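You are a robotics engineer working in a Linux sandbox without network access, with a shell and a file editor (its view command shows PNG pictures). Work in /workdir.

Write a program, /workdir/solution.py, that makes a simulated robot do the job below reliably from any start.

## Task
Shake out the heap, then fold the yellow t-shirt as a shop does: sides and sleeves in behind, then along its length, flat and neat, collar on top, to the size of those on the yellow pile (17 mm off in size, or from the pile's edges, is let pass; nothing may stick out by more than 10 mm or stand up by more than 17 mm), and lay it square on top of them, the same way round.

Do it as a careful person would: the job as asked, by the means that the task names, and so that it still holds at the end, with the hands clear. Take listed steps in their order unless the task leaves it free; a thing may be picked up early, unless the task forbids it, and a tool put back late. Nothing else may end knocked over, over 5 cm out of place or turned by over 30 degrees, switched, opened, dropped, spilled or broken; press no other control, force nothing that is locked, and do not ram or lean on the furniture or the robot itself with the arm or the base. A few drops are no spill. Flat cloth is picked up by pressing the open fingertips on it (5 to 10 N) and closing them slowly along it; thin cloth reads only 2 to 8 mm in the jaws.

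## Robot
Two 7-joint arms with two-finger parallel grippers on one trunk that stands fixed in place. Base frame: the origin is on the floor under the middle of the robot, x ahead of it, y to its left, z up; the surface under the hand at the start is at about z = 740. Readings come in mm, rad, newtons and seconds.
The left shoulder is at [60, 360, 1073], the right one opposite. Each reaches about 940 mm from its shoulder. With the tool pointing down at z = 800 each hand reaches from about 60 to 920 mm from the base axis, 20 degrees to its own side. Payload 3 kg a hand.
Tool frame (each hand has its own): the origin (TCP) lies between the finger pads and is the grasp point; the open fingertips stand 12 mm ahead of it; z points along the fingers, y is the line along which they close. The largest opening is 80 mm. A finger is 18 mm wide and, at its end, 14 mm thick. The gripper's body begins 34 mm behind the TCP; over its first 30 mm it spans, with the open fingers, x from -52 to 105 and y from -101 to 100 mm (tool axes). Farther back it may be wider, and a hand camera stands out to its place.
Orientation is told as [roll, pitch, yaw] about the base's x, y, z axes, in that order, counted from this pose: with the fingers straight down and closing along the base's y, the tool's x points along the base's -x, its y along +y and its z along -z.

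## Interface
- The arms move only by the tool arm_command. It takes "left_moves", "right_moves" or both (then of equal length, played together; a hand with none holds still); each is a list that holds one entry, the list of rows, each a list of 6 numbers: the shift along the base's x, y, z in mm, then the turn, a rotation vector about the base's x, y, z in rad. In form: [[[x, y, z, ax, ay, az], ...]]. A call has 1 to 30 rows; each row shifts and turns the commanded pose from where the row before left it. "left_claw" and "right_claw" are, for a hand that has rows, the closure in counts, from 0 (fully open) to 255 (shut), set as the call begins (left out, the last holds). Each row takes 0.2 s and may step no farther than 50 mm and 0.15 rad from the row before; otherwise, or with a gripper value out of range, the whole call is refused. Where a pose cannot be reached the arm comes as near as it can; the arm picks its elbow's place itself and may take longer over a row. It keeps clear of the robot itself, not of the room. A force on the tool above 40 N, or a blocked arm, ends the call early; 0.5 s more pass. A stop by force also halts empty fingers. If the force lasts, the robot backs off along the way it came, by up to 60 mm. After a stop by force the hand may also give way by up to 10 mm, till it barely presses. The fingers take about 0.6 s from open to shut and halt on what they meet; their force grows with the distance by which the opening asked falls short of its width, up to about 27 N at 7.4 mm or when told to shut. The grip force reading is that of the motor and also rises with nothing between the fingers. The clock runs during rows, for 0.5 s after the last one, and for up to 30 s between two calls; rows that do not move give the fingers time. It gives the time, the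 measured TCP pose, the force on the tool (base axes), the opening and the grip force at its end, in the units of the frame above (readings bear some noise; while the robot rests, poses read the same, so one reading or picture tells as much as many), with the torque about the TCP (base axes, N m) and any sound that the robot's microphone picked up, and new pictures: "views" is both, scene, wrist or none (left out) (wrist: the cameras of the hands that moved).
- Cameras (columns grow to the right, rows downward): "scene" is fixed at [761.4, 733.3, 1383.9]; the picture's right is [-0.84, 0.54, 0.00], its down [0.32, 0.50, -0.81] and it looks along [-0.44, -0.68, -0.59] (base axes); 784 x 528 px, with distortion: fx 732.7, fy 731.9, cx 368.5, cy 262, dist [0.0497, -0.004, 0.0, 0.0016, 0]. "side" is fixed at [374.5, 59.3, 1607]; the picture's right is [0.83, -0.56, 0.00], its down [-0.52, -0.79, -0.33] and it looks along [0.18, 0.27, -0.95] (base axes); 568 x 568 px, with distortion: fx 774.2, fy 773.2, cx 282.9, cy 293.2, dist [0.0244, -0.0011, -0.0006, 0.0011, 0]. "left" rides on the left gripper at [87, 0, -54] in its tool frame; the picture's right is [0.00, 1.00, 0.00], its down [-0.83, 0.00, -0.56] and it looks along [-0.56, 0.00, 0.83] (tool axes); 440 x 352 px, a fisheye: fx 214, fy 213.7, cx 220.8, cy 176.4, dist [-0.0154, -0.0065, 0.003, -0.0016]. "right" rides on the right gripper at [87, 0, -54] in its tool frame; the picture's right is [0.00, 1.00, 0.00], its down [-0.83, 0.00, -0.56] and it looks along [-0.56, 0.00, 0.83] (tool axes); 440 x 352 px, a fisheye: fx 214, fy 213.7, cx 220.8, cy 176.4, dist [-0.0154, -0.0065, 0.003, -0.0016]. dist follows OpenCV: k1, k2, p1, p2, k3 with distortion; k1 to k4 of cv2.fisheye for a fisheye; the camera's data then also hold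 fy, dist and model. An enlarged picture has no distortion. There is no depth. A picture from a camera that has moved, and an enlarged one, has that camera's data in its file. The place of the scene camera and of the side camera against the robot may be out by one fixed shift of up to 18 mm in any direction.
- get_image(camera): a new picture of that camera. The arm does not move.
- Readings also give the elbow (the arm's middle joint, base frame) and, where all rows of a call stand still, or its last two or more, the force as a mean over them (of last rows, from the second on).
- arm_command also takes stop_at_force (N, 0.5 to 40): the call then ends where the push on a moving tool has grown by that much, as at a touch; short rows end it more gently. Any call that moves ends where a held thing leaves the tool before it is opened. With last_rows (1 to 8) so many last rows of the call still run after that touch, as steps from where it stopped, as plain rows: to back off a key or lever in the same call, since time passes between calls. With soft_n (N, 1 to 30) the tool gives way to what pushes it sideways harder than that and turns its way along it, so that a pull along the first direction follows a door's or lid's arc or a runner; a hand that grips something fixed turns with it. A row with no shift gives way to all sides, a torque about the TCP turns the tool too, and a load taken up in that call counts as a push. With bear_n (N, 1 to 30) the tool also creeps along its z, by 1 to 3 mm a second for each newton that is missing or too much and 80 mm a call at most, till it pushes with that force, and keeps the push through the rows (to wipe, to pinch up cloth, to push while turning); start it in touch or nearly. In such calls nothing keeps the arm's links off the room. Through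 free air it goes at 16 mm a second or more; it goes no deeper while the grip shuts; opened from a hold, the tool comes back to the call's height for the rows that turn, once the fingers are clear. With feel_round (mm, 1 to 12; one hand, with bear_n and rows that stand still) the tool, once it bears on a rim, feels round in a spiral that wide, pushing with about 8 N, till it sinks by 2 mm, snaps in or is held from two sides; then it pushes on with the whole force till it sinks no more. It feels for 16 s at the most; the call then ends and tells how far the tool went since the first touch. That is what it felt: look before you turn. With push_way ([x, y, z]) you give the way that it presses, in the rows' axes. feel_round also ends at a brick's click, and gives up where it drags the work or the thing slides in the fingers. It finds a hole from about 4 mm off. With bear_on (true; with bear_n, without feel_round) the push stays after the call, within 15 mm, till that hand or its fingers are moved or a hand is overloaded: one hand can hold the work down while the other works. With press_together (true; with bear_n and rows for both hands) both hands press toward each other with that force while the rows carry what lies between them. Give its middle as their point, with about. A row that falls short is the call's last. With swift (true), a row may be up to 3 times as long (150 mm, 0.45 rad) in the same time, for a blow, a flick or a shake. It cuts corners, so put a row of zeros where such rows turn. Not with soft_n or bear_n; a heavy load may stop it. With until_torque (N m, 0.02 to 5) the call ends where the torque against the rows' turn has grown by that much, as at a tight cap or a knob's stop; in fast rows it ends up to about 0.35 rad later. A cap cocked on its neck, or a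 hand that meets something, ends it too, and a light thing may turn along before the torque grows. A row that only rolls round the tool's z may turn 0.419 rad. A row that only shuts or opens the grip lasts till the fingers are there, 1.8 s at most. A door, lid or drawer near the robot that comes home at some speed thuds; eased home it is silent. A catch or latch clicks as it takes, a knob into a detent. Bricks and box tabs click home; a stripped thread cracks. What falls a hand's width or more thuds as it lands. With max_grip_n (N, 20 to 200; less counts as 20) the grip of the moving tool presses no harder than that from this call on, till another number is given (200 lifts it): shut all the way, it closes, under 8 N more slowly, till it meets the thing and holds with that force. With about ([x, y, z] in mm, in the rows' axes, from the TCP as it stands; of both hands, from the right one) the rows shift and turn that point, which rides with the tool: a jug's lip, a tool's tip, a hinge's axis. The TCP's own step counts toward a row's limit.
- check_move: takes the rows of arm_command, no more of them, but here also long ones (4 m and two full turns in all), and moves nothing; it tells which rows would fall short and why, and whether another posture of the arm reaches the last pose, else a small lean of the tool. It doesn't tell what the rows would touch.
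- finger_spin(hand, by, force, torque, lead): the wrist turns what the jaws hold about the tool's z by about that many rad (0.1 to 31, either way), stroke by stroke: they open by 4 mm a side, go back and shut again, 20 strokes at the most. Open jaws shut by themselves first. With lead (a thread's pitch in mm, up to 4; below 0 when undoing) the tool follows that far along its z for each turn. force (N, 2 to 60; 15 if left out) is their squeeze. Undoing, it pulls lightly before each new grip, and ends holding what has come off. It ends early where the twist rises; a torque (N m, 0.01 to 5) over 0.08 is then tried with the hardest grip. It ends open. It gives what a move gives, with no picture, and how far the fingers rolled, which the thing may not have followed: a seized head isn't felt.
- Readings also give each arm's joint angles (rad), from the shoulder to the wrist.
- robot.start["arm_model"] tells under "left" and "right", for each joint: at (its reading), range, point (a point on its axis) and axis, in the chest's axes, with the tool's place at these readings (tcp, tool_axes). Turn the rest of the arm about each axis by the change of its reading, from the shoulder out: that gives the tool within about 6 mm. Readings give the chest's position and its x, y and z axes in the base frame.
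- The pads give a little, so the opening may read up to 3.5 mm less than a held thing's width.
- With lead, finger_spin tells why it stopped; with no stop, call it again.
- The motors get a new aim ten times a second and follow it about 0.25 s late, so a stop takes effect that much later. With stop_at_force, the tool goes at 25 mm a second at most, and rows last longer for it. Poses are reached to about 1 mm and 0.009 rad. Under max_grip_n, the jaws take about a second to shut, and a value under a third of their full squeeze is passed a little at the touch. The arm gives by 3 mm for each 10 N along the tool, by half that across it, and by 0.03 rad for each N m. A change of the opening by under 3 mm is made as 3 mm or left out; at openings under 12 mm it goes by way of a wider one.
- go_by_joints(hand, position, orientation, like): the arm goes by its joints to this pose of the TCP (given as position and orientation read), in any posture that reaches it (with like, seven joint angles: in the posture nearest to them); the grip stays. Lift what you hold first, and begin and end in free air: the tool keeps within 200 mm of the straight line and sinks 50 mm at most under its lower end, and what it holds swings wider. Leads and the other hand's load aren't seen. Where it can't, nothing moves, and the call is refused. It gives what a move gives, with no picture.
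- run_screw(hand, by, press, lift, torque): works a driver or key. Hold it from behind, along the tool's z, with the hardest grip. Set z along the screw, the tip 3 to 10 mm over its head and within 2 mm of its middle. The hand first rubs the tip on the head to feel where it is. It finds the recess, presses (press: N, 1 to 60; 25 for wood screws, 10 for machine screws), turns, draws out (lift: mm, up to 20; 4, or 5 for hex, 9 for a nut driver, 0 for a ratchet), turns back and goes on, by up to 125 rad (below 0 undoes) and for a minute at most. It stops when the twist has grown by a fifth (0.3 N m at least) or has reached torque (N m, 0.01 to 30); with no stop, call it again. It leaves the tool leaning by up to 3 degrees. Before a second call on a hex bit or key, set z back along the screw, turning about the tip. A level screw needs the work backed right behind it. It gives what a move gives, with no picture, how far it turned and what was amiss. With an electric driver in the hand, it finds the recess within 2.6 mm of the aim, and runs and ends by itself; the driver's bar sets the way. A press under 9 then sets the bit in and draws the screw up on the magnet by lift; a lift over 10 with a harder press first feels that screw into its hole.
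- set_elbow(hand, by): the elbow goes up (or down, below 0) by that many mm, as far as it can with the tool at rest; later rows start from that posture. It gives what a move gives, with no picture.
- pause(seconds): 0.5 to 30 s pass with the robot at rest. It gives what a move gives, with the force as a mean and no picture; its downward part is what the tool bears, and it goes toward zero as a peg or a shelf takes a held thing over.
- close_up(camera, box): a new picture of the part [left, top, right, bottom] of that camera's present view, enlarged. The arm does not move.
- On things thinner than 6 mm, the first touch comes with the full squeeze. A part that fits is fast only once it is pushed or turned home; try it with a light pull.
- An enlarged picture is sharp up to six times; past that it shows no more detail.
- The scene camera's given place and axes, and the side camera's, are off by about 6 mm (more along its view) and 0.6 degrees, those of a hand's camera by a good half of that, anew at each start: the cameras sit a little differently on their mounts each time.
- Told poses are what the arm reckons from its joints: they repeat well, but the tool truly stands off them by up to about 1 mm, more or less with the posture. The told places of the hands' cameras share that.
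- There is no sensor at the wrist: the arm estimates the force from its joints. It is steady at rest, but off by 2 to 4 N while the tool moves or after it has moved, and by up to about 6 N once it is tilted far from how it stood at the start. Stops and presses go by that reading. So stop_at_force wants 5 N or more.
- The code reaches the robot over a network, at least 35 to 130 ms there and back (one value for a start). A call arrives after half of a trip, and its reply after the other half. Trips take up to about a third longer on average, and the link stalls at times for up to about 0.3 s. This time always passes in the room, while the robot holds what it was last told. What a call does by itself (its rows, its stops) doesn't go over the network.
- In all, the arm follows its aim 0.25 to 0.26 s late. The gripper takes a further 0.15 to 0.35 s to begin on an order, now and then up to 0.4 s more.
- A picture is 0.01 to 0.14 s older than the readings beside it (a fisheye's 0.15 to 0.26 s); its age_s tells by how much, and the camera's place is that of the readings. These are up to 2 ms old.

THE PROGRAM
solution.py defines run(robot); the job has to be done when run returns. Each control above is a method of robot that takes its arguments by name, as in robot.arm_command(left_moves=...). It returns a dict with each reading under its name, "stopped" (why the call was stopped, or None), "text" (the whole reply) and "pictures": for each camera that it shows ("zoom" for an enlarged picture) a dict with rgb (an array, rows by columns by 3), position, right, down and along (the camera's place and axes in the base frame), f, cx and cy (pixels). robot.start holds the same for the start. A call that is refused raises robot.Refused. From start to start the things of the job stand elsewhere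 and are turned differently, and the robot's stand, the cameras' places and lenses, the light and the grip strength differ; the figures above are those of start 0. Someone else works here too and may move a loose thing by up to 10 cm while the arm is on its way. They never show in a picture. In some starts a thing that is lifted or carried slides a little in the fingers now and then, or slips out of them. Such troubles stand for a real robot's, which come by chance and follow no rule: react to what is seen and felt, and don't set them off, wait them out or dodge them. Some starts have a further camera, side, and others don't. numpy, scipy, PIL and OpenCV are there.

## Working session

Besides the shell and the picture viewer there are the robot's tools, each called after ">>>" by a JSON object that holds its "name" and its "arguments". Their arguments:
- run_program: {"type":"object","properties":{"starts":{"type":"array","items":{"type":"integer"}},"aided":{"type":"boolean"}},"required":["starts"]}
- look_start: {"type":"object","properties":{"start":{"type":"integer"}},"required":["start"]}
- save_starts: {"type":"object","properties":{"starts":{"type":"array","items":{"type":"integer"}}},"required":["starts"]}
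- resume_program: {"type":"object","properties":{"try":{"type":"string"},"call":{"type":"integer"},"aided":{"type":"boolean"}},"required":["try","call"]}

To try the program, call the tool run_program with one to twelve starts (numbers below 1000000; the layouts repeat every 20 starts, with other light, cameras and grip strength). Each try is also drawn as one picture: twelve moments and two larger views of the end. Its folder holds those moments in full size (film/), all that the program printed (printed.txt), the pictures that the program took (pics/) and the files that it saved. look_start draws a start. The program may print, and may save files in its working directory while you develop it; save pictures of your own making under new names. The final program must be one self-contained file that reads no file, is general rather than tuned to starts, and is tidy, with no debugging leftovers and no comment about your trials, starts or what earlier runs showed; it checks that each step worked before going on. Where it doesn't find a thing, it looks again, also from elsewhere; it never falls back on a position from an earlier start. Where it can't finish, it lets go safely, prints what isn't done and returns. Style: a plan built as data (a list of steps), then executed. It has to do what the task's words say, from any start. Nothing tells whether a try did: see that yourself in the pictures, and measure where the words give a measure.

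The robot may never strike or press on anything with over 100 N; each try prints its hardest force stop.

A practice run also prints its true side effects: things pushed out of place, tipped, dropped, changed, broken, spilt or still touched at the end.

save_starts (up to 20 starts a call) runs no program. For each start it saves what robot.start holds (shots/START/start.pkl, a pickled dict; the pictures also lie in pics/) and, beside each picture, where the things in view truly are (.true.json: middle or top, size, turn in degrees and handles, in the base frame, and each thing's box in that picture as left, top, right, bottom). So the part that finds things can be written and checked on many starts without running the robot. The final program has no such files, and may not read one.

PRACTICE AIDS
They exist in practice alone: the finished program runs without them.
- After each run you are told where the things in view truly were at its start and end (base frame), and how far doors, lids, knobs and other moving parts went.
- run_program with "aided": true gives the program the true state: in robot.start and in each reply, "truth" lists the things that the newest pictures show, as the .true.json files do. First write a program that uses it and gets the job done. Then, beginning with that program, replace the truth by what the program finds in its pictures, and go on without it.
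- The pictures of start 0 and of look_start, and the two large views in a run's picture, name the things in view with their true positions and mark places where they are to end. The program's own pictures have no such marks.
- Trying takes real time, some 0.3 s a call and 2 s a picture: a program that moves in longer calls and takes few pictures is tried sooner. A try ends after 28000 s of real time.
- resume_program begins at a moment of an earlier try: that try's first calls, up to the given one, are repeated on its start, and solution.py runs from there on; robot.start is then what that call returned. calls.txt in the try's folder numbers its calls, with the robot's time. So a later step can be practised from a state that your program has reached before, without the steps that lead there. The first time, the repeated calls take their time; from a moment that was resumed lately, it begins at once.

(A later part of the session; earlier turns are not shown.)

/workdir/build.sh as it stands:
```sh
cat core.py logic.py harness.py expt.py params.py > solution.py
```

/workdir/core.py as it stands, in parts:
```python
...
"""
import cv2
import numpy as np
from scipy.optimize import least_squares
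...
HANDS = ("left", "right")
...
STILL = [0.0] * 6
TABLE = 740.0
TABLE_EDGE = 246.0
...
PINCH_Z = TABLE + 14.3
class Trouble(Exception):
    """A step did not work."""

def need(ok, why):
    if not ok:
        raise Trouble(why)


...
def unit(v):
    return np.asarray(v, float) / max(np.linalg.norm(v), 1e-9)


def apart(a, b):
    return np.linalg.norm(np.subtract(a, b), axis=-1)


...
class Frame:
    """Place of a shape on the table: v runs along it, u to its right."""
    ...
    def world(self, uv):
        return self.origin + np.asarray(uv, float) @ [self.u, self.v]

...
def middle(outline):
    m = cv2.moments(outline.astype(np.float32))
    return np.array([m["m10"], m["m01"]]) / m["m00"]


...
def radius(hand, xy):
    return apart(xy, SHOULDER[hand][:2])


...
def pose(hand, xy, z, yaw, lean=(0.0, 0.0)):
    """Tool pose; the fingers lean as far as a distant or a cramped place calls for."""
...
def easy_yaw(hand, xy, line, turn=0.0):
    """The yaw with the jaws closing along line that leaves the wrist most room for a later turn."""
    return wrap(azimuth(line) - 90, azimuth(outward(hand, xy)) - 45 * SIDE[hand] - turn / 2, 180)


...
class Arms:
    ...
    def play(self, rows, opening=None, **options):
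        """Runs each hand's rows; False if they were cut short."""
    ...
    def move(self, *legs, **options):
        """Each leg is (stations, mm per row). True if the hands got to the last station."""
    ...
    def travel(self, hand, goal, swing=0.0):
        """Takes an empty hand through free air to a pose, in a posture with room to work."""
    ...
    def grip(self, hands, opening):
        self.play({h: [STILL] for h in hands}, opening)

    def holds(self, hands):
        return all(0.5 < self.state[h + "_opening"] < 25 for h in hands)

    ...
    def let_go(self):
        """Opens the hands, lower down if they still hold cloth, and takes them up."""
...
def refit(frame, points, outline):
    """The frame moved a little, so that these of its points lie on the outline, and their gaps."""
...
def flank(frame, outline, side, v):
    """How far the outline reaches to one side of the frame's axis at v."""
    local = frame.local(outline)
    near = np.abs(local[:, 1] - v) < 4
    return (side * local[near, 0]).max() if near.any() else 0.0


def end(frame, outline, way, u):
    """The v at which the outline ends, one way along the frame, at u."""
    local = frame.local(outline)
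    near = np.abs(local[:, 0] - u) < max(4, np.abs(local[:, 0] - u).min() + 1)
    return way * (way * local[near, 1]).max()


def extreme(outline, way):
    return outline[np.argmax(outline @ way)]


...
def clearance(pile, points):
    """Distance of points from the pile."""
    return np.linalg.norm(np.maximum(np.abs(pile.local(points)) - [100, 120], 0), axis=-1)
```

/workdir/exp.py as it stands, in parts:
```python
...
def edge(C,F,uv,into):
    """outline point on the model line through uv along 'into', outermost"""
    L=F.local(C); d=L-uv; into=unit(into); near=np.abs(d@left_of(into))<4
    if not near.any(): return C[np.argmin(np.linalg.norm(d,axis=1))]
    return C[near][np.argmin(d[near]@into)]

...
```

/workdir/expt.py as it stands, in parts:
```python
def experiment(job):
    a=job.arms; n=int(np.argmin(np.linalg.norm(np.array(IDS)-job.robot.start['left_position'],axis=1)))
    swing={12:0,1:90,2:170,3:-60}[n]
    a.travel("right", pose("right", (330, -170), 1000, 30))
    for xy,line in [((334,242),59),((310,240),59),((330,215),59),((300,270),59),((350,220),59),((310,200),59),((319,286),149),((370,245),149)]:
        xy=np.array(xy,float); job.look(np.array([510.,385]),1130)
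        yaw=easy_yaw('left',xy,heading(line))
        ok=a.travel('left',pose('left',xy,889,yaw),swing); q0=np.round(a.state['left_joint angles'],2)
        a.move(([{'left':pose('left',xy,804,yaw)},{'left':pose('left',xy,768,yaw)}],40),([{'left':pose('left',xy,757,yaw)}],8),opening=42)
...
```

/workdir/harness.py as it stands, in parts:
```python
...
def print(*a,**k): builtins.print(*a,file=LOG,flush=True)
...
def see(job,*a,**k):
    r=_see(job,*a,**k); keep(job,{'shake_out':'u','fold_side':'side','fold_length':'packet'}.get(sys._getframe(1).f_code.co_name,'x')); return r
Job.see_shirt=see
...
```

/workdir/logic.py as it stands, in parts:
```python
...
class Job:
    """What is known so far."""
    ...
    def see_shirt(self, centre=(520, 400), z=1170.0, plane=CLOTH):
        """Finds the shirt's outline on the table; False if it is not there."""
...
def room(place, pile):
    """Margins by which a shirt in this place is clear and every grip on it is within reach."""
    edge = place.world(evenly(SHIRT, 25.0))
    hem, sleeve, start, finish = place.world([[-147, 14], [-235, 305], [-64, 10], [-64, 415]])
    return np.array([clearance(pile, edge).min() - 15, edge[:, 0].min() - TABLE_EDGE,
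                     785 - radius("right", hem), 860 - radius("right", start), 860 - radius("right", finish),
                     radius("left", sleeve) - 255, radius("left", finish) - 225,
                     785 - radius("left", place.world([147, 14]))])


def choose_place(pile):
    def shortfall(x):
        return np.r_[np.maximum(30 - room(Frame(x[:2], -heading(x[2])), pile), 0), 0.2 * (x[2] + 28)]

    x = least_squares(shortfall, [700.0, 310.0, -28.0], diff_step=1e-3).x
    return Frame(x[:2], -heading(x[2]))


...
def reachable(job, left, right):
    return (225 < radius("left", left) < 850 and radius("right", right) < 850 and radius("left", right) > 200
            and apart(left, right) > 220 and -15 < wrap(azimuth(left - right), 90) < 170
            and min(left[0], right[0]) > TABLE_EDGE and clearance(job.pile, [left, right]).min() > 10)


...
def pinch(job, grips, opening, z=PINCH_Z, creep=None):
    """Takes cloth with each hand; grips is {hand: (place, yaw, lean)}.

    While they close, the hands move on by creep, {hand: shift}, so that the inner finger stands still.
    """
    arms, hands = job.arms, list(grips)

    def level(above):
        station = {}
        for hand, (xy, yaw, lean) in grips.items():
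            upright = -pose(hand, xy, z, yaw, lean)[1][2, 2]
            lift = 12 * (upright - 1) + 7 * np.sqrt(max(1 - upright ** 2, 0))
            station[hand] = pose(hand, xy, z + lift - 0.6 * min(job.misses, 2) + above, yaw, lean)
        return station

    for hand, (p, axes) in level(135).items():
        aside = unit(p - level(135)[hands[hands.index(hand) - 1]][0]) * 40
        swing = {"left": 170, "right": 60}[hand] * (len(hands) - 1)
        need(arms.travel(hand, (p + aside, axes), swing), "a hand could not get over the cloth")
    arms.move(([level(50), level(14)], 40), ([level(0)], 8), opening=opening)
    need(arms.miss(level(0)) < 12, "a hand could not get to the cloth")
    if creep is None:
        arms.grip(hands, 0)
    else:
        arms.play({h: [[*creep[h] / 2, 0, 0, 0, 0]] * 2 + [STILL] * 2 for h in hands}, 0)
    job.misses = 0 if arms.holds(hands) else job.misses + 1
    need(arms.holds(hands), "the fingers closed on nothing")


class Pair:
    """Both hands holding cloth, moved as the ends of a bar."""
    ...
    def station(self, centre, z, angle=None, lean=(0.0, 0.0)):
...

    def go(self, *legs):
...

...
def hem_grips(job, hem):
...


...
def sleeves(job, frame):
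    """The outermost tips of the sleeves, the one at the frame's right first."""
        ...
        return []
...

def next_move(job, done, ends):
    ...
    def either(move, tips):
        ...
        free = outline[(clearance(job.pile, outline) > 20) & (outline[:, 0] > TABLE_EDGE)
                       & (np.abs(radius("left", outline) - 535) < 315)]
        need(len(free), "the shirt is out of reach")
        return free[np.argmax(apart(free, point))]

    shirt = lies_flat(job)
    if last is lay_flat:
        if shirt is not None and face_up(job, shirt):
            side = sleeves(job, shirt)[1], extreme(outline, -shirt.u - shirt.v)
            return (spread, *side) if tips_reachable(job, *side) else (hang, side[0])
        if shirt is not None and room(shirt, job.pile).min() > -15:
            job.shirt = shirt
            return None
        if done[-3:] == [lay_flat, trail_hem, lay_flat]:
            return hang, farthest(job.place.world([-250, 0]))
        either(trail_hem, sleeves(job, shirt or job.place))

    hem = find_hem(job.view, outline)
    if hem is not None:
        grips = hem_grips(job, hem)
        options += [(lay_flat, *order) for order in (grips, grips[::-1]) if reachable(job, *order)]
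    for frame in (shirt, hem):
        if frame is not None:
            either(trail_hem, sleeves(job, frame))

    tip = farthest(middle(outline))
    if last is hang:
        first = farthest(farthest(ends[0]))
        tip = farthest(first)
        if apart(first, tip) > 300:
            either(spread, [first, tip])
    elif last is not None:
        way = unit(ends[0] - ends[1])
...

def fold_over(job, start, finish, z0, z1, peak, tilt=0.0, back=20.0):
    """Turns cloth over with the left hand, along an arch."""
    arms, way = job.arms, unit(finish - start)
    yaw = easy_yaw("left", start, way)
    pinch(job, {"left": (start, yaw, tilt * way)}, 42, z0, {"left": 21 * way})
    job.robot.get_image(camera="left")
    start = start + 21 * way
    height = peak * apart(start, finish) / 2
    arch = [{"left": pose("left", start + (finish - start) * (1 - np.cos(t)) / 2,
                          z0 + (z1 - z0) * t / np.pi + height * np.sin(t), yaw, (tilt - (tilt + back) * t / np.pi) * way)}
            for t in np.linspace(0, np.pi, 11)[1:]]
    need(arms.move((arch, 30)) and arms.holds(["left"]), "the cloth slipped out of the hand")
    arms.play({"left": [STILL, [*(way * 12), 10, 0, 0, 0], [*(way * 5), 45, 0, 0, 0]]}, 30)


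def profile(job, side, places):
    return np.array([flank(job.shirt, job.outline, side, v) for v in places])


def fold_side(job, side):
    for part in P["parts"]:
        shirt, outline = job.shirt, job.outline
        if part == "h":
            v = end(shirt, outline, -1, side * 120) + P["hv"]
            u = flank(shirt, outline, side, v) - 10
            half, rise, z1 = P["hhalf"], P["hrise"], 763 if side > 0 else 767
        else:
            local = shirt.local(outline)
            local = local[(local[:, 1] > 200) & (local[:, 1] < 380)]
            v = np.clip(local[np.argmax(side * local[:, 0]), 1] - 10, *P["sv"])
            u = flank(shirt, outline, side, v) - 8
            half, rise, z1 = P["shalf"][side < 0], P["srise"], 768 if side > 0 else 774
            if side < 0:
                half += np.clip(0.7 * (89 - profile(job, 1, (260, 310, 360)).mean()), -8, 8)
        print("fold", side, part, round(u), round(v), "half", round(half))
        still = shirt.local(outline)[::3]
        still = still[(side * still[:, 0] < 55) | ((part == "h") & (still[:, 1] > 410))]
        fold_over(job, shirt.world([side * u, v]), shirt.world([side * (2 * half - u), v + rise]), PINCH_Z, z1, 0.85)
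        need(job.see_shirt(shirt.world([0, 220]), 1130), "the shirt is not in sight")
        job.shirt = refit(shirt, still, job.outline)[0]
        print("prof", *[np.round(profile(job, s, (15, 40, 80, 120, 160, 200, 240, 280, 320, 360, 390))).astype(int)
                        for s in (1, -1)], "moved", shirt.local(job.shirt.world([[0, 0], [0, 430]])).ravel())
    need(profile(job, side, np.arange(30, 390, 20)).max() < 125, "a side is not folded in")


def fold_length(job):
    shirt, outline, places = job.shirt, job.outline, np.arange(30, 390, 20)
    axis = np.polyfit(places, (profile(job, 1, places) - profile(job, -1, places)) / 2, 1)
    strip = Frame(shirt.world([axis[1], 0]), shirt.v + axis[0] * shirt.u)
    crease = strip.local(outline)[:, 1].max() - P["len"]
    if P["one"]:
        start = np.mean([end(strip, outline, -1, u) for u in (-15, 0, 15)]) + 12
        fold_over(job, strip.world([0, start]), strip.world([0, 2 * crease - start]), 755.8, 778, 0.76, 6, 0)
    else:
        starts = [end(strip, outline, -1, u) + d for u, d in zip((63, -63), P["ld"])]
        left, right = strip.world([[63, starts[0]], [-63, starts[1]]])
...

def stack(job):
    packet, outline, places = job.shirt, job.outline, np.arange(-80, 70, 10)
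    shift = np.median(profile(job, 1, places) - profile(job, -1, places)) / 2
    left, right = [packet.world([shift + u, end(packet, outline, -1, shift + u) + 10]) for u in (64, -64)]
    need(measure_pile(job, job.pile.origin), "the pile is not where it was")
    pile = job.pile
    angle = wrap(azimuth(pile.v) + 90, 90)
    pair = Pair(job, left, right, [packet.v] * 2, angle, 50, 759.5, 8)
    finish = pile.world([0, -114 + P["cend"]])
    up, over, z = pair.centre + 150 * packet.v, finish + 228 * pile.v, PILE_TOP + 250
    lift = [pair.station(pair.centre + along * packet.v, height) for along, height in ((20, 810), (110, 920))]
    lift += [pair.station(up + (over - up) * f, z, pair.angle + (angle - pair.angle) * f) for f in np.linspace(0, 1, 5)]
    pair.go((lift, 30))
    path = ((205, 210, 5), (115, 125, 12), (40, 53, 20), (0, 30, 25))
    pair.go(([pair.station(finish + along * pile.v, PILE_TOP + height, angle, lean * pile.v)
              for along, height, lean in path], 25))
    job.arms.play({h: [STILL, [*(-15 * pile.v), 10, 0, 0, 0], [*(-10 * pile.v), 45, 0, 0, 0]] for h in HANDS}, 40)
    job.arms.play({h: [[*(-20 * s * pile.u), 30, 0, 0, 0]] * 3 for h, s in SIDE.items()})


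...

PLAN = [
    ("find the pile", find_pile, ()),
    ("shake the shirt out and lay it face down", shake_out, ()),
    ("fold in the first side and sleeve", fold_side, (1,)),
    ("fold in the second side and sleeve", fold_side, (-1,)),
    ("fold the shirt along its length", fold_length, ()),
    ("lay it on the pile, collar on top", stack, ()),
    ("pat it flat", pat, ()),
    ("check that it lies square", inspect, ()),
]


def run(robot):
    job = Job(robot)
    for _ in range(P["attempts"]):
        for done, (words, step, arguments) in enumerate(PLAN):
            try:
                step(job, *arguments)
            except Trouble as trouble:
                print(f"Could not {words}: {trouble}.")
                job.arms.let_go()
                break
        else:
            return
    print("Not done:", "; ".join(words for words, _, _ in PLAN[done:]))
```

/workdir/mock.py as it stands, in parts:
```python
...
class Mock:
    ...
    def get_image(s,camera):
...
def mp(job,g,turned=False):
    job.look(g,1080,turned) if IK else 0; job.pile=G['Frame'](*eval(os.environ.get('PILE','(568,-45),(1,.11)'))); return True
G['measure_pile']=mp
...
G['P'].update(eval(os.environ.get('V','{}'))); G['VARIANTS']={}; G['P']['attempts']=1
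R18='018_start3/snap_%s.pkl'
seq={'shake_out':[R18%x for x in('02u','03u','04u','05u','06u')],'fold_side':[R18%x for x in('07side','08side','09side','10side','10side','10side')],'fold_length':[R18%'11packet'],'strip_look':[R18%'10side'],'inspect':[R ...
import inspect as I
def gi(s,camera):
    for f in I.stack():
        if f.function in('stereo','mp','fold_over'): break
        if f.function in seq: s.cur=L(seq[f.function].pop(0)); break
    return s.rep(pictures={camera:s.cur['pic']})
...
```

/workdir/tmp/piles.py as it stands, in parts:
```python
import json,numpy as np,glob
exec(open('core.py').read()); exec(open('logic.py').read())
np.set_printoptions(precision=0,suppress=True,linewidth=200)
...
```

View /workdir/tmp/m.png

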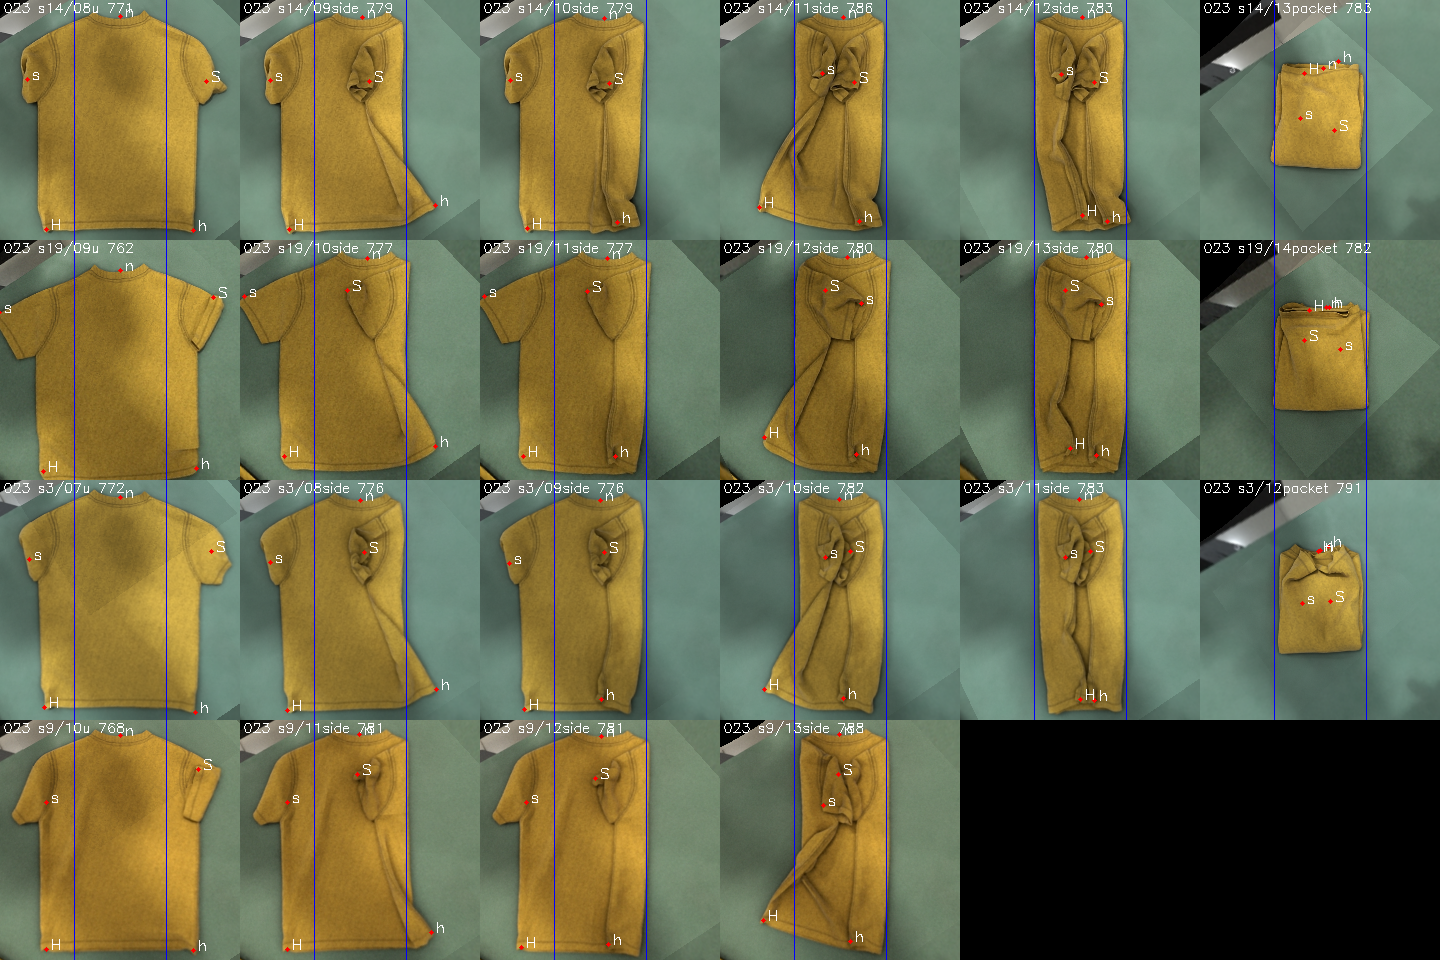

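```bash
cd /workdir && cp logic.py old/logic_024.py && cp core.py old/core_024.py && cp expt.py old/expt_024.py && : > expt.py && python3 - <<'E'
s=open('logic.py').read()
def rep(a,b):
    global s
    assert s.count(a)==1,(s.count(a),a)
    s=s.replace(a,b)
rep('''    hem, sleeve, start, finish = place.world([[-147, 14], [-235, 305], [-64, 10], [-64, 415]])
    return np.array([clearance(pile, edge).min() - 15, edge[:, 0].min() - TABLE_EDGE,
                     785 - radius("right", hem), 860 - radius("right", start), 860 - radius("right", finish),
                     radius("left", sleeve) - 255, radius("left", finish) - 225,
                     785 - radius("left", place.world([147, 14]))])
''','''    hem, sleeve, start, finish = place.world([[-147, 14], [-235, 305], [-64, 10], [-64, 415]])
    camera = place.world([[-180, -15], [-180, 40]])
    return np.array([clearance(pile, edge).min() - 5, 2 * clearance(pile, camera).min() - 10,
                     edge[:, 0].min() - TABLE_EDGE + 10, 795 - radius("right", hem), 860 - radius("right", start),
                     870 - radius("right", finish), radius("left", sleeve) - 245,
                     785 - radius("left", place.world([147, 14]))])
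''')
rep('''(225 < radius("left", left) < 850''','''(270 < radius("left", left) < 850''')
rep('''        swing = {"left": 170, "right": 60}[hand] * (len(hands) - 1)
        need(arms.travel(hand, (p + aside, axes), swing), "a hand could not get over the cloth")
''','''        swing = {"left": 170, "right": 60}[hand] if len(hands) > 1 else -60 * (radius(hand, p[:2]) < 335)
        need(arms.travel(hand, (p + aside, axes), swing), "a hand could not get over the cloth", Miss)
''')
rep('''"a hand could not get to the cloth")''','''"a hand could not get to the cloth", Miss)''')
rep('''"the fingers closed on nothing")''','''"the fingers closed on nothing", Miss)''')
rep('''            side = sleeves(job, shirt)[1], extreme(outline, -shirt.u - shirt.v)
''','''            side = shirt.world([-flank(shirt, outline, -1, 275), 275]), extreme(outline, -shirt.u - shirt.v)
''')
rep('''    if hem is not None:
        grips = hem_grips(job, hem)
        options += [(lay_flat, *order) for order in (grips, grips[::-1]) if reachable(job, *order)]
    for frame in (shirt, hem):
        if frame is not None:
            either(trail_hem, sleeves(job, frame))
''','''    grips = None if hem is None else hem_grips(job, hem)
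    if grips and reachable(job, *grips):
        options.append((lay_flat, *grips))
    for frame in (shirt, hem):
        if frame is not None:
            either(trail_hem, sleeves(job, frame))
    if grips and reachable(job, *grips[::-1]):
        options.append((lay_flat, *grips[::-1]))
''')
i=s.index('def fold_over'); j=s.index('def stack')
s=s[:i]+'''def profile(job, side, places):
    return np.array([flank(job.shirt, job.outline, side, v) for v in places])


def follow(job, still):
    """Looks at the shirt again and moves its frame with these points of its outline."""
    shirt = job.shirt
    need(job.see_shirt(shirt.world([0, 220]), 1130), "the shirt is not in sight")
    job.shirt, gaps = refit(shirt, still, job.outline)
    print("prof", *[np.round(profile(job, s, (15, 40, 80, 120, 160, 200, 240, 280, 320, 360, 390))).astype(int)
                    for s in (1, -1)], "moved", shirt.local(job.shirt.world([[0, 0], [0, 430]])).ravel(), round(np.mean(gaps < 8), 2))
    need(np.mean(gaps < 8) > 0.5, "the shirt is in disorder")


def fold_in(job, side, edge, v, half, rise, z):
    """Turns the shirt's edge at v over along an arch, so that the fold comes to lie at half from the middle."""
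    arms, shirt = job.arms, job.shirt
    print("fold", side, round(edge), round(v), "half", round(half))
    start, finish = shirt.world([[side * edge, v], [side * (2 * half - edge), v + rise]])
    way = unit(finish - start)
    yaw = easy_yaw("left", start, way)
    still = shirt.local(job.outline)[::3]
    pinch(job, {"left": (start, yaw, (0, 0))}, 42, creep={"left": 21 * way})
    start = start + 21 * way
    arch = [{"left": pose("left", start + (finish - start) * (1 - np.cos(np.pi * f)) / 2,
                          PINCH_Z + (z - PINCH_Z) * f + 0.425 * apart(start, finish) * np.sin(np.pi * f),
                          yaw, -20 * f * way)} for f in np.linspace(0.1, 1, 10)]
    need(arms.move((arch, 30)) and arms.holds(["left"]), "the cloth slipped out of the hand", Miss)
    arms.play({"left": [STILL, [*(way * 12), 10, 0, 0, 0], [*(way * 5), 45, 0, 0, 0]]}, 30)
    follow(job, still[(side * still[:, 0] < 55) | (still[:, 1] > 410) & (v < 200)])
    need(flank(job.shirt, job.outline, side, v) < half + 25, "the cloth fell back", Miss)


def fold_sleeve(job, side):
    local = job.shirt.local(job.outline)
    local = local[(local[:, 1] > 200) & (local[:, 1] < 380)]
    v = np.clip(local[np.argmax(side * local[:, 0]), 1] - 10, 295, 320)
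    half = P["shalf"][side < 0]
    if side < 0:
        half += np.clip(0.7 * (89 - profile(job, 1, (260, 310, 360)).mean()), -8, 8)
    fold_in(job, side, flank(job.shirt, job.outline, side, v) - 8, v, half, 5, 768 if side > 0 else 774)


def fold_side(job, side):
    v = end(job.shirt, job.outline, -1, side * 120) + P["hv"]
    fold_in(job, side, flank(job.shirt, job.outline, side, v) - 10, v, P["hhalf"], P["hrise"], 763 if side > 0 else 767)
    need(profile(job, side, np.arange(30, 390, 20)).max() < 115, "a side is not folded in")


def fold_length(job):
    shirt, outline, places = job.shirt, job.outline, np.arange(30, 390, 20)
    axis = np.polyfit(places, (profile(job, 1, places) - profile(job, -1, places)) / 2, 1)
    strip = Frame(shirt.world([axis[1], 0]), shirt.v + axis[0] * shirt.u)
    crease = strip.local(outline)[:, 1].max() - P["len"]
    starts = [end(strip, outline, -1, u) + d for u, d in zip((63, -63), P["ld"])]
    left, right = strip.world([[63, starts[0]], [-63, starts[1]]])
    first, last = strip.world([[0, np.mean(starts) + 22], [0, 2 * crease - np.mean(starts)]])
    pair = Pair(job, left, right, [strip.v] * 2, 0, 44, 757, 8, [22 * strip.v] * 2, 4)
    pair.width += 6
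    arch = []
    for f in np.linspace(0.1, 1, 10):
        pair.vee = 8 + 10 * f
        arch.append(pair.station(first + (last - first) * (1 - np.cos(np.pi * f)) / 2,
                                 757 + 23 * f + 140 * np.sin(np.pi * f)))
    pair.go((arch, 30))
    job.arms.grip(HANDS, 36)
    off = [pair.station(last + 10 * strip.v, 792), pair.station(last + 10 * strip.v, 840)]
    pair.width += 110
    job.arms.move(([*off, pair.station(last - 30 * strip.v, 890)], 30))
    need(job.see_shirt(strip.world([0, crease + 110]), 1080, TABLE + 12), "the shirt is not in sight")
    local = strip.local(job.outline)
    print("packet in strip frame", local.min(0), local.max(0), "crease", round(crease), "collar", round(crease + P["len"]))
    job.shirt = Frame(middle(job.outline), strip.v)
    width, length = np.ptp(job.shirt.local(job.outline), axis=0)
    print("packet", round(width), round(length), *[profile(job, s, np.arange(-90, 90, 25)).round() for s in (1, -1)])
    need(165 < width < 220 and 195 < length < 255, "the folded shirt is not of the pile's size")


'''+s[j:]
rep('''    pair.go((lift, 30))
''','''    pair.go((lift, 30))
    job.robot.get_image(camera="scene")
''')
i=s.index('PLAN = [')
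s=s[:i]+'''PLAN = [
    ("find the pile", find_pile, ()),
    ("shake the shirt out and lay it face down", shake_out, ()),
    ("fold the first sleeve in", fold_sleeve, (1,)),
    ("fold the first side in", fold_side, (1,)),
    ("fold the second sleeve in", fold_sleeve, (-1,)),
    ("fold the second side in", fold_side, (-1,)),
    ("fold the shirt along its length", fold_length, ()),
    ("lay it on the pile, collar on top", stack, ()),
    ("pat it flat", pat, ()),
    ("check that it lies square", inspect, ()),
]


def perform(job, words, step, arguments):
    """Does one step of the plan, again after a missed grip; False if the shirt has to be shaken out anew."""
    for missed in range(3):
        try:
            if missed:
                follow(job, job.shirt.local(job.outline)[::3])
            step(job, *arguments)
            return True
        except Trouble as trouble:
            print(f"Could not {words}: {trouble}.")
            job.arms.let_go()
            if not isinstance(trouble, Miss):
                break
    return False


def run(robot):
    job, left = Job(robot), PLAN
    for _ in range(P["attempts"]):
        left = list(itertools.dropwhile(lambda step: perform(job, *step), PLAN))
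        if not left:
            return
    print("Not done:", "; ".join(words for words, _, _ in left))
'''
open('logic.py','w').write(s)
s=open('core.py').read()
rep('''def need(ok, why):
    if not ok:
        raise Trouble(why)
''','''class Miss(Trouble):
    """A grip did not take; the step can be done again."""


def need(ok, why, kind=Trouble):
    if not ok:
        raise kind(why)
''')
rep('import cv2\n','import itertools\n\nimport cv2\n')
open('core.py','w').write(s)
s=open('harness.py').read()
rep("'fold_side':'side'","'follow':'side'")
open('harness.py','w').write(s)
s=open('mock.py').read()
rep("'fold_side':[R18","'follow':[R18")
rep("def gi(s,camera):\n","def gi(s,camera):\n    if camera=='scene': return s.rep()\n")
rep("R18='018_start3/snap_%s.pkl'","R18='023_start14/snap_%s.pkl'")
rep("('02u','03u','04u','05u','06u')","('04u','05u','06u','07u','08u')")
rep("('07side','08side','09side','10side','10side','10side')","('09side','10side','11side','12side','12side','12side')")
rep("[R18%'11packet'],'strip_look':[R18%'10side'],'inspect':[R18%'13end']*3","[R18%'13packet'],'inspect':['018_start3/snap_13end.pkl']*3")
rep("(568,-45),(1,.11)","(633,-37),(1,.12)")
open('mock.py','w').write(s)
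E
cat > params.py <<'E'
# lay: du,dv,slant,opening,creep,more
LA=(13,15,0,42,14,22); LD=(16,16,45,46,10,16)
P=dict(moves=14,attempts=2,wall=4200,trueface=False,lay=LA,hv=38,hhalf=83,hrise=-15,shalf=(101,95),len=232,ld=(11,15),cend=21)
VARIANTS={}
E
ls runs/023_start14/*.pkl; sh build.sh; python3 tmp/piles.py; python3 mock.py ik | cut -c1-170
```

```text
runs/023_start14/snap_01pile.pkl
runs/023_start14/snap_02pile.pkl
runs/023_start14/snap_03u.pkl
runs/023_start14/snap_04u.pkl
runs/023_start14/snap_05u.pkl
runs/023_start14/snap_06u.pkl
runs/023_start14/snap_07u.pkl
runs/023_start14/snap_08u.pkl
runs/023_start14/snap_09side.pkl
runs/023_start14/snap_10side.pkl
runs/023_start14/snap_11side.pkl
runs/023_start14/snap_12side.pkl
runs/023_start14/snap_13packet.pkl
runs/023_start14/snap_14pile.pkl
0 [695.  14.] 30 place [678. 286.] -28 [ 57.  63.  30.  46.  30.  53.  30. 107.] lean 18 cl [ 40.  34.  90.  85.  12. 183.] z [757. 786. 758. 787. 775. 780.]
1 [657. -64.] -3 place [678. 286.] -28 [105. 153.  30.  46.  30.  53.  30. 107.] lean 18 cl [ 87.  79. 113. 104. 113. 201.] z [757. 786. 758. 787. 775. 780.]
2 [620.  41.] -9 place [676. 324.] -27 [ 35.  14.  22.  20.   4.  30.  17. 109.] lean 29 cl [ 20.   6.  39.  25.  52. 116.] z [736. 763. 735. 761. 770. 764.]
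3 [568. -47.] 7 place [678. 286.] -28 [ 85. 113.  30.  46.  30.  53.  30. 107.] lean 18 cl [ 67.  59. 101.  93.  85. 192.] z [757. 786. 758. 787. 775. 780.]
4 [569. -55.] 13 place [678. 286.] -28 [ 86. 115.  30.  46.  30.  53.  30. 107.] lean 18 cl [ 67.  60. 107.  99.  87. 200.] z [757. 786. 758. 787. 775. 780.]
5 [593. -59.] 0 place [678. 286.] -28 [103. 149.  30.  46.  30.  53.  30. 107.] lean 18 cl [ 85.  77. 113. 105. 106. 201.] z [757. 786. 758. 787. 775. 780.]
6 [712. -33.] -15 place [678. 286.] -28 [ 52.  50.  30.  46.  30.  53.  30. 107.] lean 18 cl [ 34.  28.  88.  86.  72. 177.] z [757. 786. 758. 787. 775. 780.]
7 [689. -18.] -10 place [678. 286.] -28 [ 45.  34.  30.  46.  30.  53.  30. 107.] lean 18 cl [ 28.  19.  61.  57.  65. 155.] z [757. 786. 758. 787. 775. 780.]
8 [582. -11.] -25 place [678. 286.] -28 [ 45.  49.  30.  46.  30.  53.  30. 107.] lean 18 cl [ 36.  27.  39.  30.  94. 112.] z [757. 786. 758. 787. 775. 780.]
9 [607. -16.] 26 place [678. 286.] -28 [ 44.  35.  30.  46.  30.  53.  30. 107.] lean 18 cl [ 26.  21.  75.  69.  37. 168.] z [757. 786. 758. 787. 775. 780.]
10 [737.  36.] -3 place [675. 292.] -29 [ 21.  30.  27.  45.  29.  46.  22. 109.] lean 18 cl [ 17.  20.  72.  74.  14. 148.] z [757. 785. 758. 787. 775. 780.]
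11 [702. -45.] 7 place [678. 286.] -28 [ 99. 141.  30.  46.  30.  53.  30. 107.] lean 18 cl [ 81.  73. 115. 108.  91. 208.] z [757. 786. 758. 787. 775. 780.]
12 [710. -38.] 24 place [678. 286.] -28 [109. 163.  30.  46.  30.  53.  30. 107.] lean 18 cl [ 91.  84. 138. 132.  72. 232.] z [757. 786. 758. 787. 775. 780.]
13 [648. -12.] -12 place [678. 286.] -28 [ 43.  32.  30.  46.  30.  53.  30. 107.] lean 18 cl [ 27.  18.  44.  35.  67. 134.] z [757. 786. 758. 787. 775. 780.]
14 [633. -37.] 7 place [678. 286.] -28 [ 83. 109.  30.  46.  30.  53.  30. 107.] lean 18 cl [ 65.  57.  99.  91.  74. 190.] z [757. 786. 758. 787. 775. 780.]
15 [687. -15.] 12 place [678. 286.] -28 [ 72.  88.  30.  46.  30.  53.  30. 107.] lean 18 cl [ 54.  47.  93.  85.  55. 185.] z [757. 786. 758. 787. 775. 780.]
16 [583. -14.] -24 place [678. 286.] -28 [ 49.  55.  30.  46.  30.  53.  30. 107.] lean 18 cl [ 39.  30.  43.  34.  96. 116.] z [757. 786. 758. 787. 775. 780.]
17 [654. -49.] 13 place [678. 286.] -28 [ 99. 141.  30.  46.  30.  53.  30. 107.] lean 18 cl [ 80.  73. 120. 113.  80. 213.] z [757. 786. 758. 787. 775. 780.]
18 [691. -46.] -5 place [678. 286.] -28 [ 82. 107.  30.  46.  30.  53.  30. 107.] lean 18 cl [ 64.  56.  93.  86.  93. 187.] z [757. 786. 758. 787. 775. 780.]
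19 [593.  -8.] 16 place [678. 286.] -28 [ 43.  30.  30.  46.  30.  53.  30. 107.] lean 18 cl [ 24.  17.  66.  59.  34. 160.] z [757. 786. 758. 787. 775. 780.]
layout 0 {}
mount [0. 0. 0.]
SNAP 1 u call 10 wall 1 {'lies_open': 0.36, 'top_z': 790.0}
hem? [589.2 326.4] 175 344 [0.3 0.7 0.9 1. ] -0.022
MOVE hang [513.1 596.5]
 [12 0s] t=19.7  |l [519 582 754] F[0 0 0] o52
 [13 0s] t=20.4  |l [519 582 754] F[0 0 0] o3
 [14 0s] t=23.7  |l [ 480  240 1290] F[0 0 0] o3
 [15 0s] t=25.0  |l [ 480  240 1290] F[0 0 0] o3
 [16 0s] t=28.7  |l [520 590 765] F[0 0 0] o3
 [17 0s] t=29.4  |l [520 590 765] F[0 0 0] o60
 [18 0s] t=30.5  |l [520 590 880] F[0 0 0] o80 |r [ 330 -170 1000] F[0 0 0] o80
SNAP 2 u call 21 wall 1 {'lies_open': 0.7, 'top_z': 770.0}
hem? [353.9 442.4] -6 313 [0. 0. 0. 0.] 0.135
MOVE trail_hem [621.2 652.4] [616.4 173.5]
 [24 0s] t=41.2  |l [617 637 754] F[0 0 0] o52 |r [617 189 754] F[0 0 0] o52
 [25 0s] t=41.9  |l [617 637 754] F[0 0 0] o3 |r [617 189 754] F[0 0 0] o3
 [26 0s] t=44.4  |l [ 652  554 1130] F[0 0 0] o3 |r [ 440  160 1130] F[0 0 0] o3
 [27 0s] t=45.3  |l [ 657  563 1130] F[0 0 0] o3 |r [ 436  151 1130] F[0 0 0] o3
 [28 0s] t=46.6  |l [ 657  563 1130] F[0 0 0] o3 |r [ 436  151 1130] F[0 0 0] o3
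 [29 0s] t=50.7  |l [503 646 765] F[0 0 0] o3 |r [282 234 765] F[0 0 0] o3
 [30 0s] t=52.2  |l [503 646 888] F[0 0 0] o46 |r [282 234 888] F[0 0 0] o46
 [31 0s] t=52.9  |l [503 646 888] F[0 0 0] o80 |r [282 234 888] F[0 0 0] o80
SNAP 3 u call 35 wall 3 {'lies_open': 0.75, 'top_z': 771.0}
hem? [705.1 257.7] 149 287 [0.1 0.1 0.1 0.1] 0.006
hem? [678.4 473.9] -132 271 [0.3 0.3 0.2 0.4] 0.005
MOVE trail_hem [588.2 563.2] [635.8 135.1]
 [38 0s] t=66.6  |l [587 547 754] F[0 0 0] o52 |r [630 150 754] F[0 0 0] o52
 [39 0s] t=67.3  |l [587 547 754] F[0 0 0] o3 |r [630 150 754] F[0 0 0] o3
 [40 0s] t=69.8  |l [ 641  533 1130] F[0 0 0] o3 |r [ 452  181 1130] F[0 0 0] o3
 [41 0s] t=71.7  |l [ 657  564 1130] F[0 0 0] o3 |r [ 435  150 1130] F[0 0 0] o3
 [42 0s] t=73.0  |l [ 657  564 1130] F[0 0 0] o3 |r [ 435  150 1130] F[0 0 0] o3
 [43 0s] t=77.1  |l [503 647 765] F[0 0 0] o3 |r [281 233 765] F[0 0 0] o3
 [44 0s] t=78.6  |l [503 647 888] F[0 0 0] o46 |r [281 233 888] F[0 0 0] o46
 [45 0s] t=79.3  |l [503 647 888] F[0 0 0] o80 |r [281 233 888] F[0 0 0] o80
SNAP 4 u call 49 wall 5 {'lies_open': 0.68, 'top_z': 776.0}
hem? [624.2 296.8] 141 314 [0. 0. 0. 0.] 0.176
MOVE lay_flat [702.5 417.2] [526.7 193.2]
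 [52 0s] t=93.0  |l [703 417 754] F[0 0 0] o42 |r [527 193 754] F[0 0 0] o42
 [53 0s] t=94.3  |l [694 406 754] F[0 0 0] o3 |r [535 204 754] F[0 0 0] o3
 [54 0s] t=97.4  |l [ 418  584 1215] F[0 0 0] o3 |r [ 287  338 1215] F[0 0 0] o3
 [55 0s] t=98.7  |l [ 418  584 1215] F[0 0 0] o3 |r [ 287  338 1215] F[0 0 0] o3
 [56 0s] t=103.2  |l [731 416 757] F[0 0 0] o3 |r [599 170 757] F[0 0 0] o3
 [57 0s] t=104.7  |l [731 416 880] F[0 0 0] o50 |r [599 170 880] F[0 0 0] o50
 [58 0s] t=105.4  |l [731 416 880] F[0 0 0] o80 |r [599 170 880] F[0 0 0] o80
SNAP 5 u call 62 wall 7 {'lies_open': 0.93, 'top_z': 771.0}
flat? [690.9 266.5] 148 0.97 1.0
fold 1 204 295 half 101
 [64 0s] t=116.1  |l [551 597 754] F[0 0 0] o42
 [65 0s] t=117.4  |l [539 579 754] F[0 0 0] o3
 [66 0s] t=119.7  |l [436 425 768] F[0 0 0] o3
 [67 0s] t=120.8  |l [427 411 823] F[0 0 0] o30
 [68 0s] t=121.7  |l [427 411 880] F[0 0 0] o80 |r [ 330 -170 1000] F[0 0 0] o80
SNAP 6 side call 71 wall 8 {'lies_open': 0.73, 'top_z': 779.0}
prof [104 145 126  99  85  84  83  83  84  87  85] [151 158 158 158 159 160 160 190 191 188 150] moved [  0.   0.  -0. 430.] 1.0
fold 1 129 65 half 83
 [73 0s] t=129.4  |l [704 410 754] F[0 0 0] o42
 [74 0s] t=130.7  |l [696 391 754] F[0 0 0] o3
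 [75 0s] t=132.0  |l [668 325 763] F[0 0 0] o3
 [76 0s] t=133.1  |l [662 309 818] F[0 0 0] o30
 [77 0s] t=134.0  |l [662 309 880] F[0 0 0] o80 |r [ 330 -170 1000] F[0 0 0] o80
SNAP 7 side call 80 wall 8 {'lies_open': 0.69, 'top_z': 779.0}
prof [84 79 74 79 81 82 82 82 84 87 86] [149 157 158 158 159 160 160 191 192 188 150] moved [ -6.2  -1.3   2.4 428.6] 1.0
fold -1 184 320 half 98
 [82 0s] t=141.7  |l [320 283 755] F[0 0 0] o42
 [83 0s] t=143.0  |l [331 301 755] F[0 0 0] o3
 [84 0s] t=145.1  |l [411 430 774] F[0 0 0] o3
 [85 0s] t=146.2  |l [420 444 829] F[0 0 0] o30
 [86 0s] t=147.1  |l [420 444 880] F[0 0 0] o80 |r [ 330 -170 1000] F[0 0 0] o80
SNAP 8 side call 89 wall 9 {'lies_open': 0.55, 'top_z': 786.0}
prof [83 78 75 80 82 83 82 83 84 87 85] [ 99 163 159 145 123  98  92  89  91  91  91] moved [ -1.   -0.    1.5 430. ] 1.0
fold -1 150 62 half 83
 [91 0s] t=154.8  |l [553 170 754] F[0 0 0] o42
 [92 0s] t=156.1  |l [566 186 754] F[0 0 0] o3
 [93 0s] t=157.8  |l [640 273 767] F[0 0 0] o3
 [94 0s] t=158.9  |l [651 286 822] F[0 0 0] o30
 [95 0s] t=159.8  |l [651 286 880] F[0 0 0] o80 |r [ 330 -170 1000] F[0 0 0] o80
SNAP 9 side call 98 wall 10 {'lies_open': 0.49, 'top_z': 783.0}
prof [88 83 76 79 81 80 81 81 84 88 87] [68 73 79 87 94 94 94 91 91 90 89] moved [ 11.7   0.5  -3.  430.2] 0.99
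 [101 0s] t=170.5  |l [713 331 758] F[0 0 0] o44 |r [648 223 758] F[0 0 0] o44
 [102 0s] t=171.8  |l [694 342 758] F[0 0 0] o3 |r [629 235 758] F[0 0 0] o3
 [103 0s] t=175.7  |l [392 528 780] F[0 0 0] o3 |r [323 416 780] F[0 0 0] o3
 [104 0s] t=176.4  |l [392 528 780] F[0 0 0] o36 |r [323 416 780] F[0 0 0] o36
 [105 0s] t=177.9  |l [446 560 890] F[0 0 0] o36 |r [321 353 890] F[0 0 0] o36
 [106 0s] t=178.6  |l [446 560 890] F[0 0 0] o80 |r [321 353 890] F[0 0 0] o80
SNAP 10 packet call 110 wall 11 {'lies_open': 0.25, 'top_z': 783.0}
packet in strip frame [-95.3 223.2] [ 92.7 435.7] crease 204 collar 436
packet 188 212 [82. 82. 85. 87. 89. 91. 89. 86.] [96. 95. 90. 87. 86. 85. 84. 80.]
 [115 0s] t=195.3  |l [528 446 760] F[0 0 0] o50 |r [456 341 760] F[0 0 0] o50
 [116 0s] t=196.0  |l [528 446 760] F[0 0 0] o3 |r [456 341 760] F[0 0 0] o3
 [117 1s] t=202.5  |l [ 711  109 1032] F[0 0 0] o3 |r [ 714  -18 1032] F[0 0 0] o3
 [118 0s] t=203.6  |l [ 759   43 1032] F[0 0 0] o3 |r [ 775  -85 1032] F[0 0 0] o3
 [120 0s] t=206.7  |l [533  16 812] F[0 0 0] o3 |r [ 548 -112  812] F[0 0 0] o3
 [121 0s] t=207.8  |l [508  13 867] F[0 0 0] o40 |r [ 523 -115  867] F[0 0 0] o40
 [122 0s] t=208.9  |l [501  72 957] F[0 0 0] o40 |r [ 531 -174  957] F[0 0 0] o40
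 [125 0s] t=216.4  |r [556 -84 805] F[0 0 0] o56
 [126 0s] t=217.1  |r [556 -84 848] F[0 0 0] o56
 [127 0s] t=218.6  |r [547  -9 805] F[0 0 0] o56
 [128 0s] t=219.3  |r [547  -9 848] F[0 0 0] o56
 [129 0s] t=220.8  |r [604  -2 805] F[0 0 0] o56
 [130 0s] t=221.5  |r [604  -2 848] F[0 0 0] o56
 [131 0s] t=223.0  |r [613 -78 805] F[0 0 0] o56
 [132 0s] t=223.7  |r [613 -78 848] F[0 0 0] o56
 [133 0s] t=225.2  |r [667 -71 805] F[0 0 0] o56
 [134 0s] t=225.9  |r [667 -71 848] F[0 0 0] o56
 [135 0s] t=227.4  |r [658   4 805] F[0 0 0] o56
 [136 0s] t=228.1  |r [658   4 848] F[0 0 0] o56
 [137 0s] t=228.8  |l [ 450  450 1050] F[0 0 0] o80 |r [658   4 880] F[0 0 0] o80
final [-107.9 -208.8] [81.3 31.4] sides [ 80. 101.]
SNAP 11 end call 141 wall 14 {'lies_open': 0.24, 'top_z': 824.0}
Could not check: it is not square on the pile.
 [142 0s] t=235.5  |l [ 637  -40 1080] F[0 0 0] o80 |r [ 330 -170 1000] F[0 0 0] o80
 [143 0s] t=236.2  |l [ 637  -40 1080] F[0 0 0] o80 |r [ 330 -170 1000] F[0 0 0] o80
Not done: check
```

```bash
cd /workdir && python3 - <<'E'
s=open('logic.py').read()
i=s.index('    return np.array([clearance(pile, edge)'); j=s.index('def choose_place')
s=s[:i]+'''    return np.array([clearance(pile, edge).min() - 5, 1.5 * clearance(pile, camera).min() + 5,
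                     edge[:, 0].min() - TABLE_EDGE, 790 - radius("right", hem), 860 - radius("right", start),
                     862 - radius("right", finish), radius("left", sleeve) - 255,
                     785 - radius("left", place.world([147, 14]))])


'''+s[j:]
s=s.replace("0.2 * (x[2] + 28)","0.2 * (x[2] + 31)")
open('logic.py','w').write(s)
s=open('core.py').read()
s=s.replace("< 703:","< 709:")
open('core.py','w').write(s)
E
python3 tmp/piles.py | cut -c1-190 | sed -n '1,3p;8p;10,11p;14p;20p'
cat > params.py <<'E'
# lay: du,dv,slant,opening,creep,more
LA=(13,15,0,42,14,22); LD=(16,16,45,46,10,16)
P=dict(moves=14,attempts=2,wall=4000,trueface=False,lay=LA,hv=38,hhalf=83,hrise=-15,shalf=(101,95),len=232,ld=(11,15),cend=21)
VARIANTS={1:dict(lay=LD),3:dict(lay=LD),8:dict(lay=LD,hhalf=78),11:dict(hhalf=78),18:dict(lay=LD,hhalf=78),12:dict(hhalf=78),10:dict(lay=LD)}
E
sh build.sh; python3 mock.py ik | grep -E "IK|Could|Trace|Error|Not"
```

```text
0 [695.  14.] 30 place [694. 271.] -31 [42. 38. 40. 41. 30. 35. 30. 86.] lean 16 cl [ 25.  20.  77.  73.   0. 169.] z [760. 789. 762. 791. 775. 782.]
1 [657. -64.] -3 place [694. 271.] -31 [ 94. 110.  40.  41.  30.  35.  30.  86.] lean 16 cl [ 76.  68. 104.  96.  98. 192.] z [760. 789. 762. 791. 775. 782.]
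2 [620.  41.] -9 place [683. 314.] -27 [ 26.  10.  20.  17.   6.  28.  18. 102.] lean 25 cl [ 10.   0.  29.  17.  45. 107.] z [743. 771. 742. 769. 772. 769.]
7 [689. -18.] -10 place [687. 279.] -29 [39. 30. 30. 40. 29. 47. 30. 98.] lean 16 cl [ 23.  15.  52.  47.  60. 146.] z [760. 789. 762. 791. 776. 782.]
9 [607. -16.] 26 place [686. 281.] -29 [37. 28. 29. 39. 28. 45. 28. 98.] lean 16 cl [ 19.  13.  68.  62.  42. 161.] z [760. 789. 762. 791. 776. 782.]
10 [737.  36.] -3 place [681. 273.] -30 [ 15.  31.  26.  49.  38.  42.  20. 101.] lean 12 cl [ 13.  15.  67.  68.   0. 134.] z [767. 796. 770. 800. 777. 787.]
13 [648. -12.] -12 place [687. 279.] -29 [39. 29. 30. 39. 29. 47. 30. 98.] lean 16 cl [ 23.  15.  39.  31.  63. 127.] z [760. 789. 762. 791. 776. 782.]
19 [593.  -8.] 16 place [686. 283.] -29 [38. 27. 29. 37. 27. 44. 27. 98.] lean 16 cl [ 19.  13.  61.  55.  37. 155.] z [760. 789. 762. 791. 776. 782.]
Could not check: it is not square on the pile.
Not done: check
```

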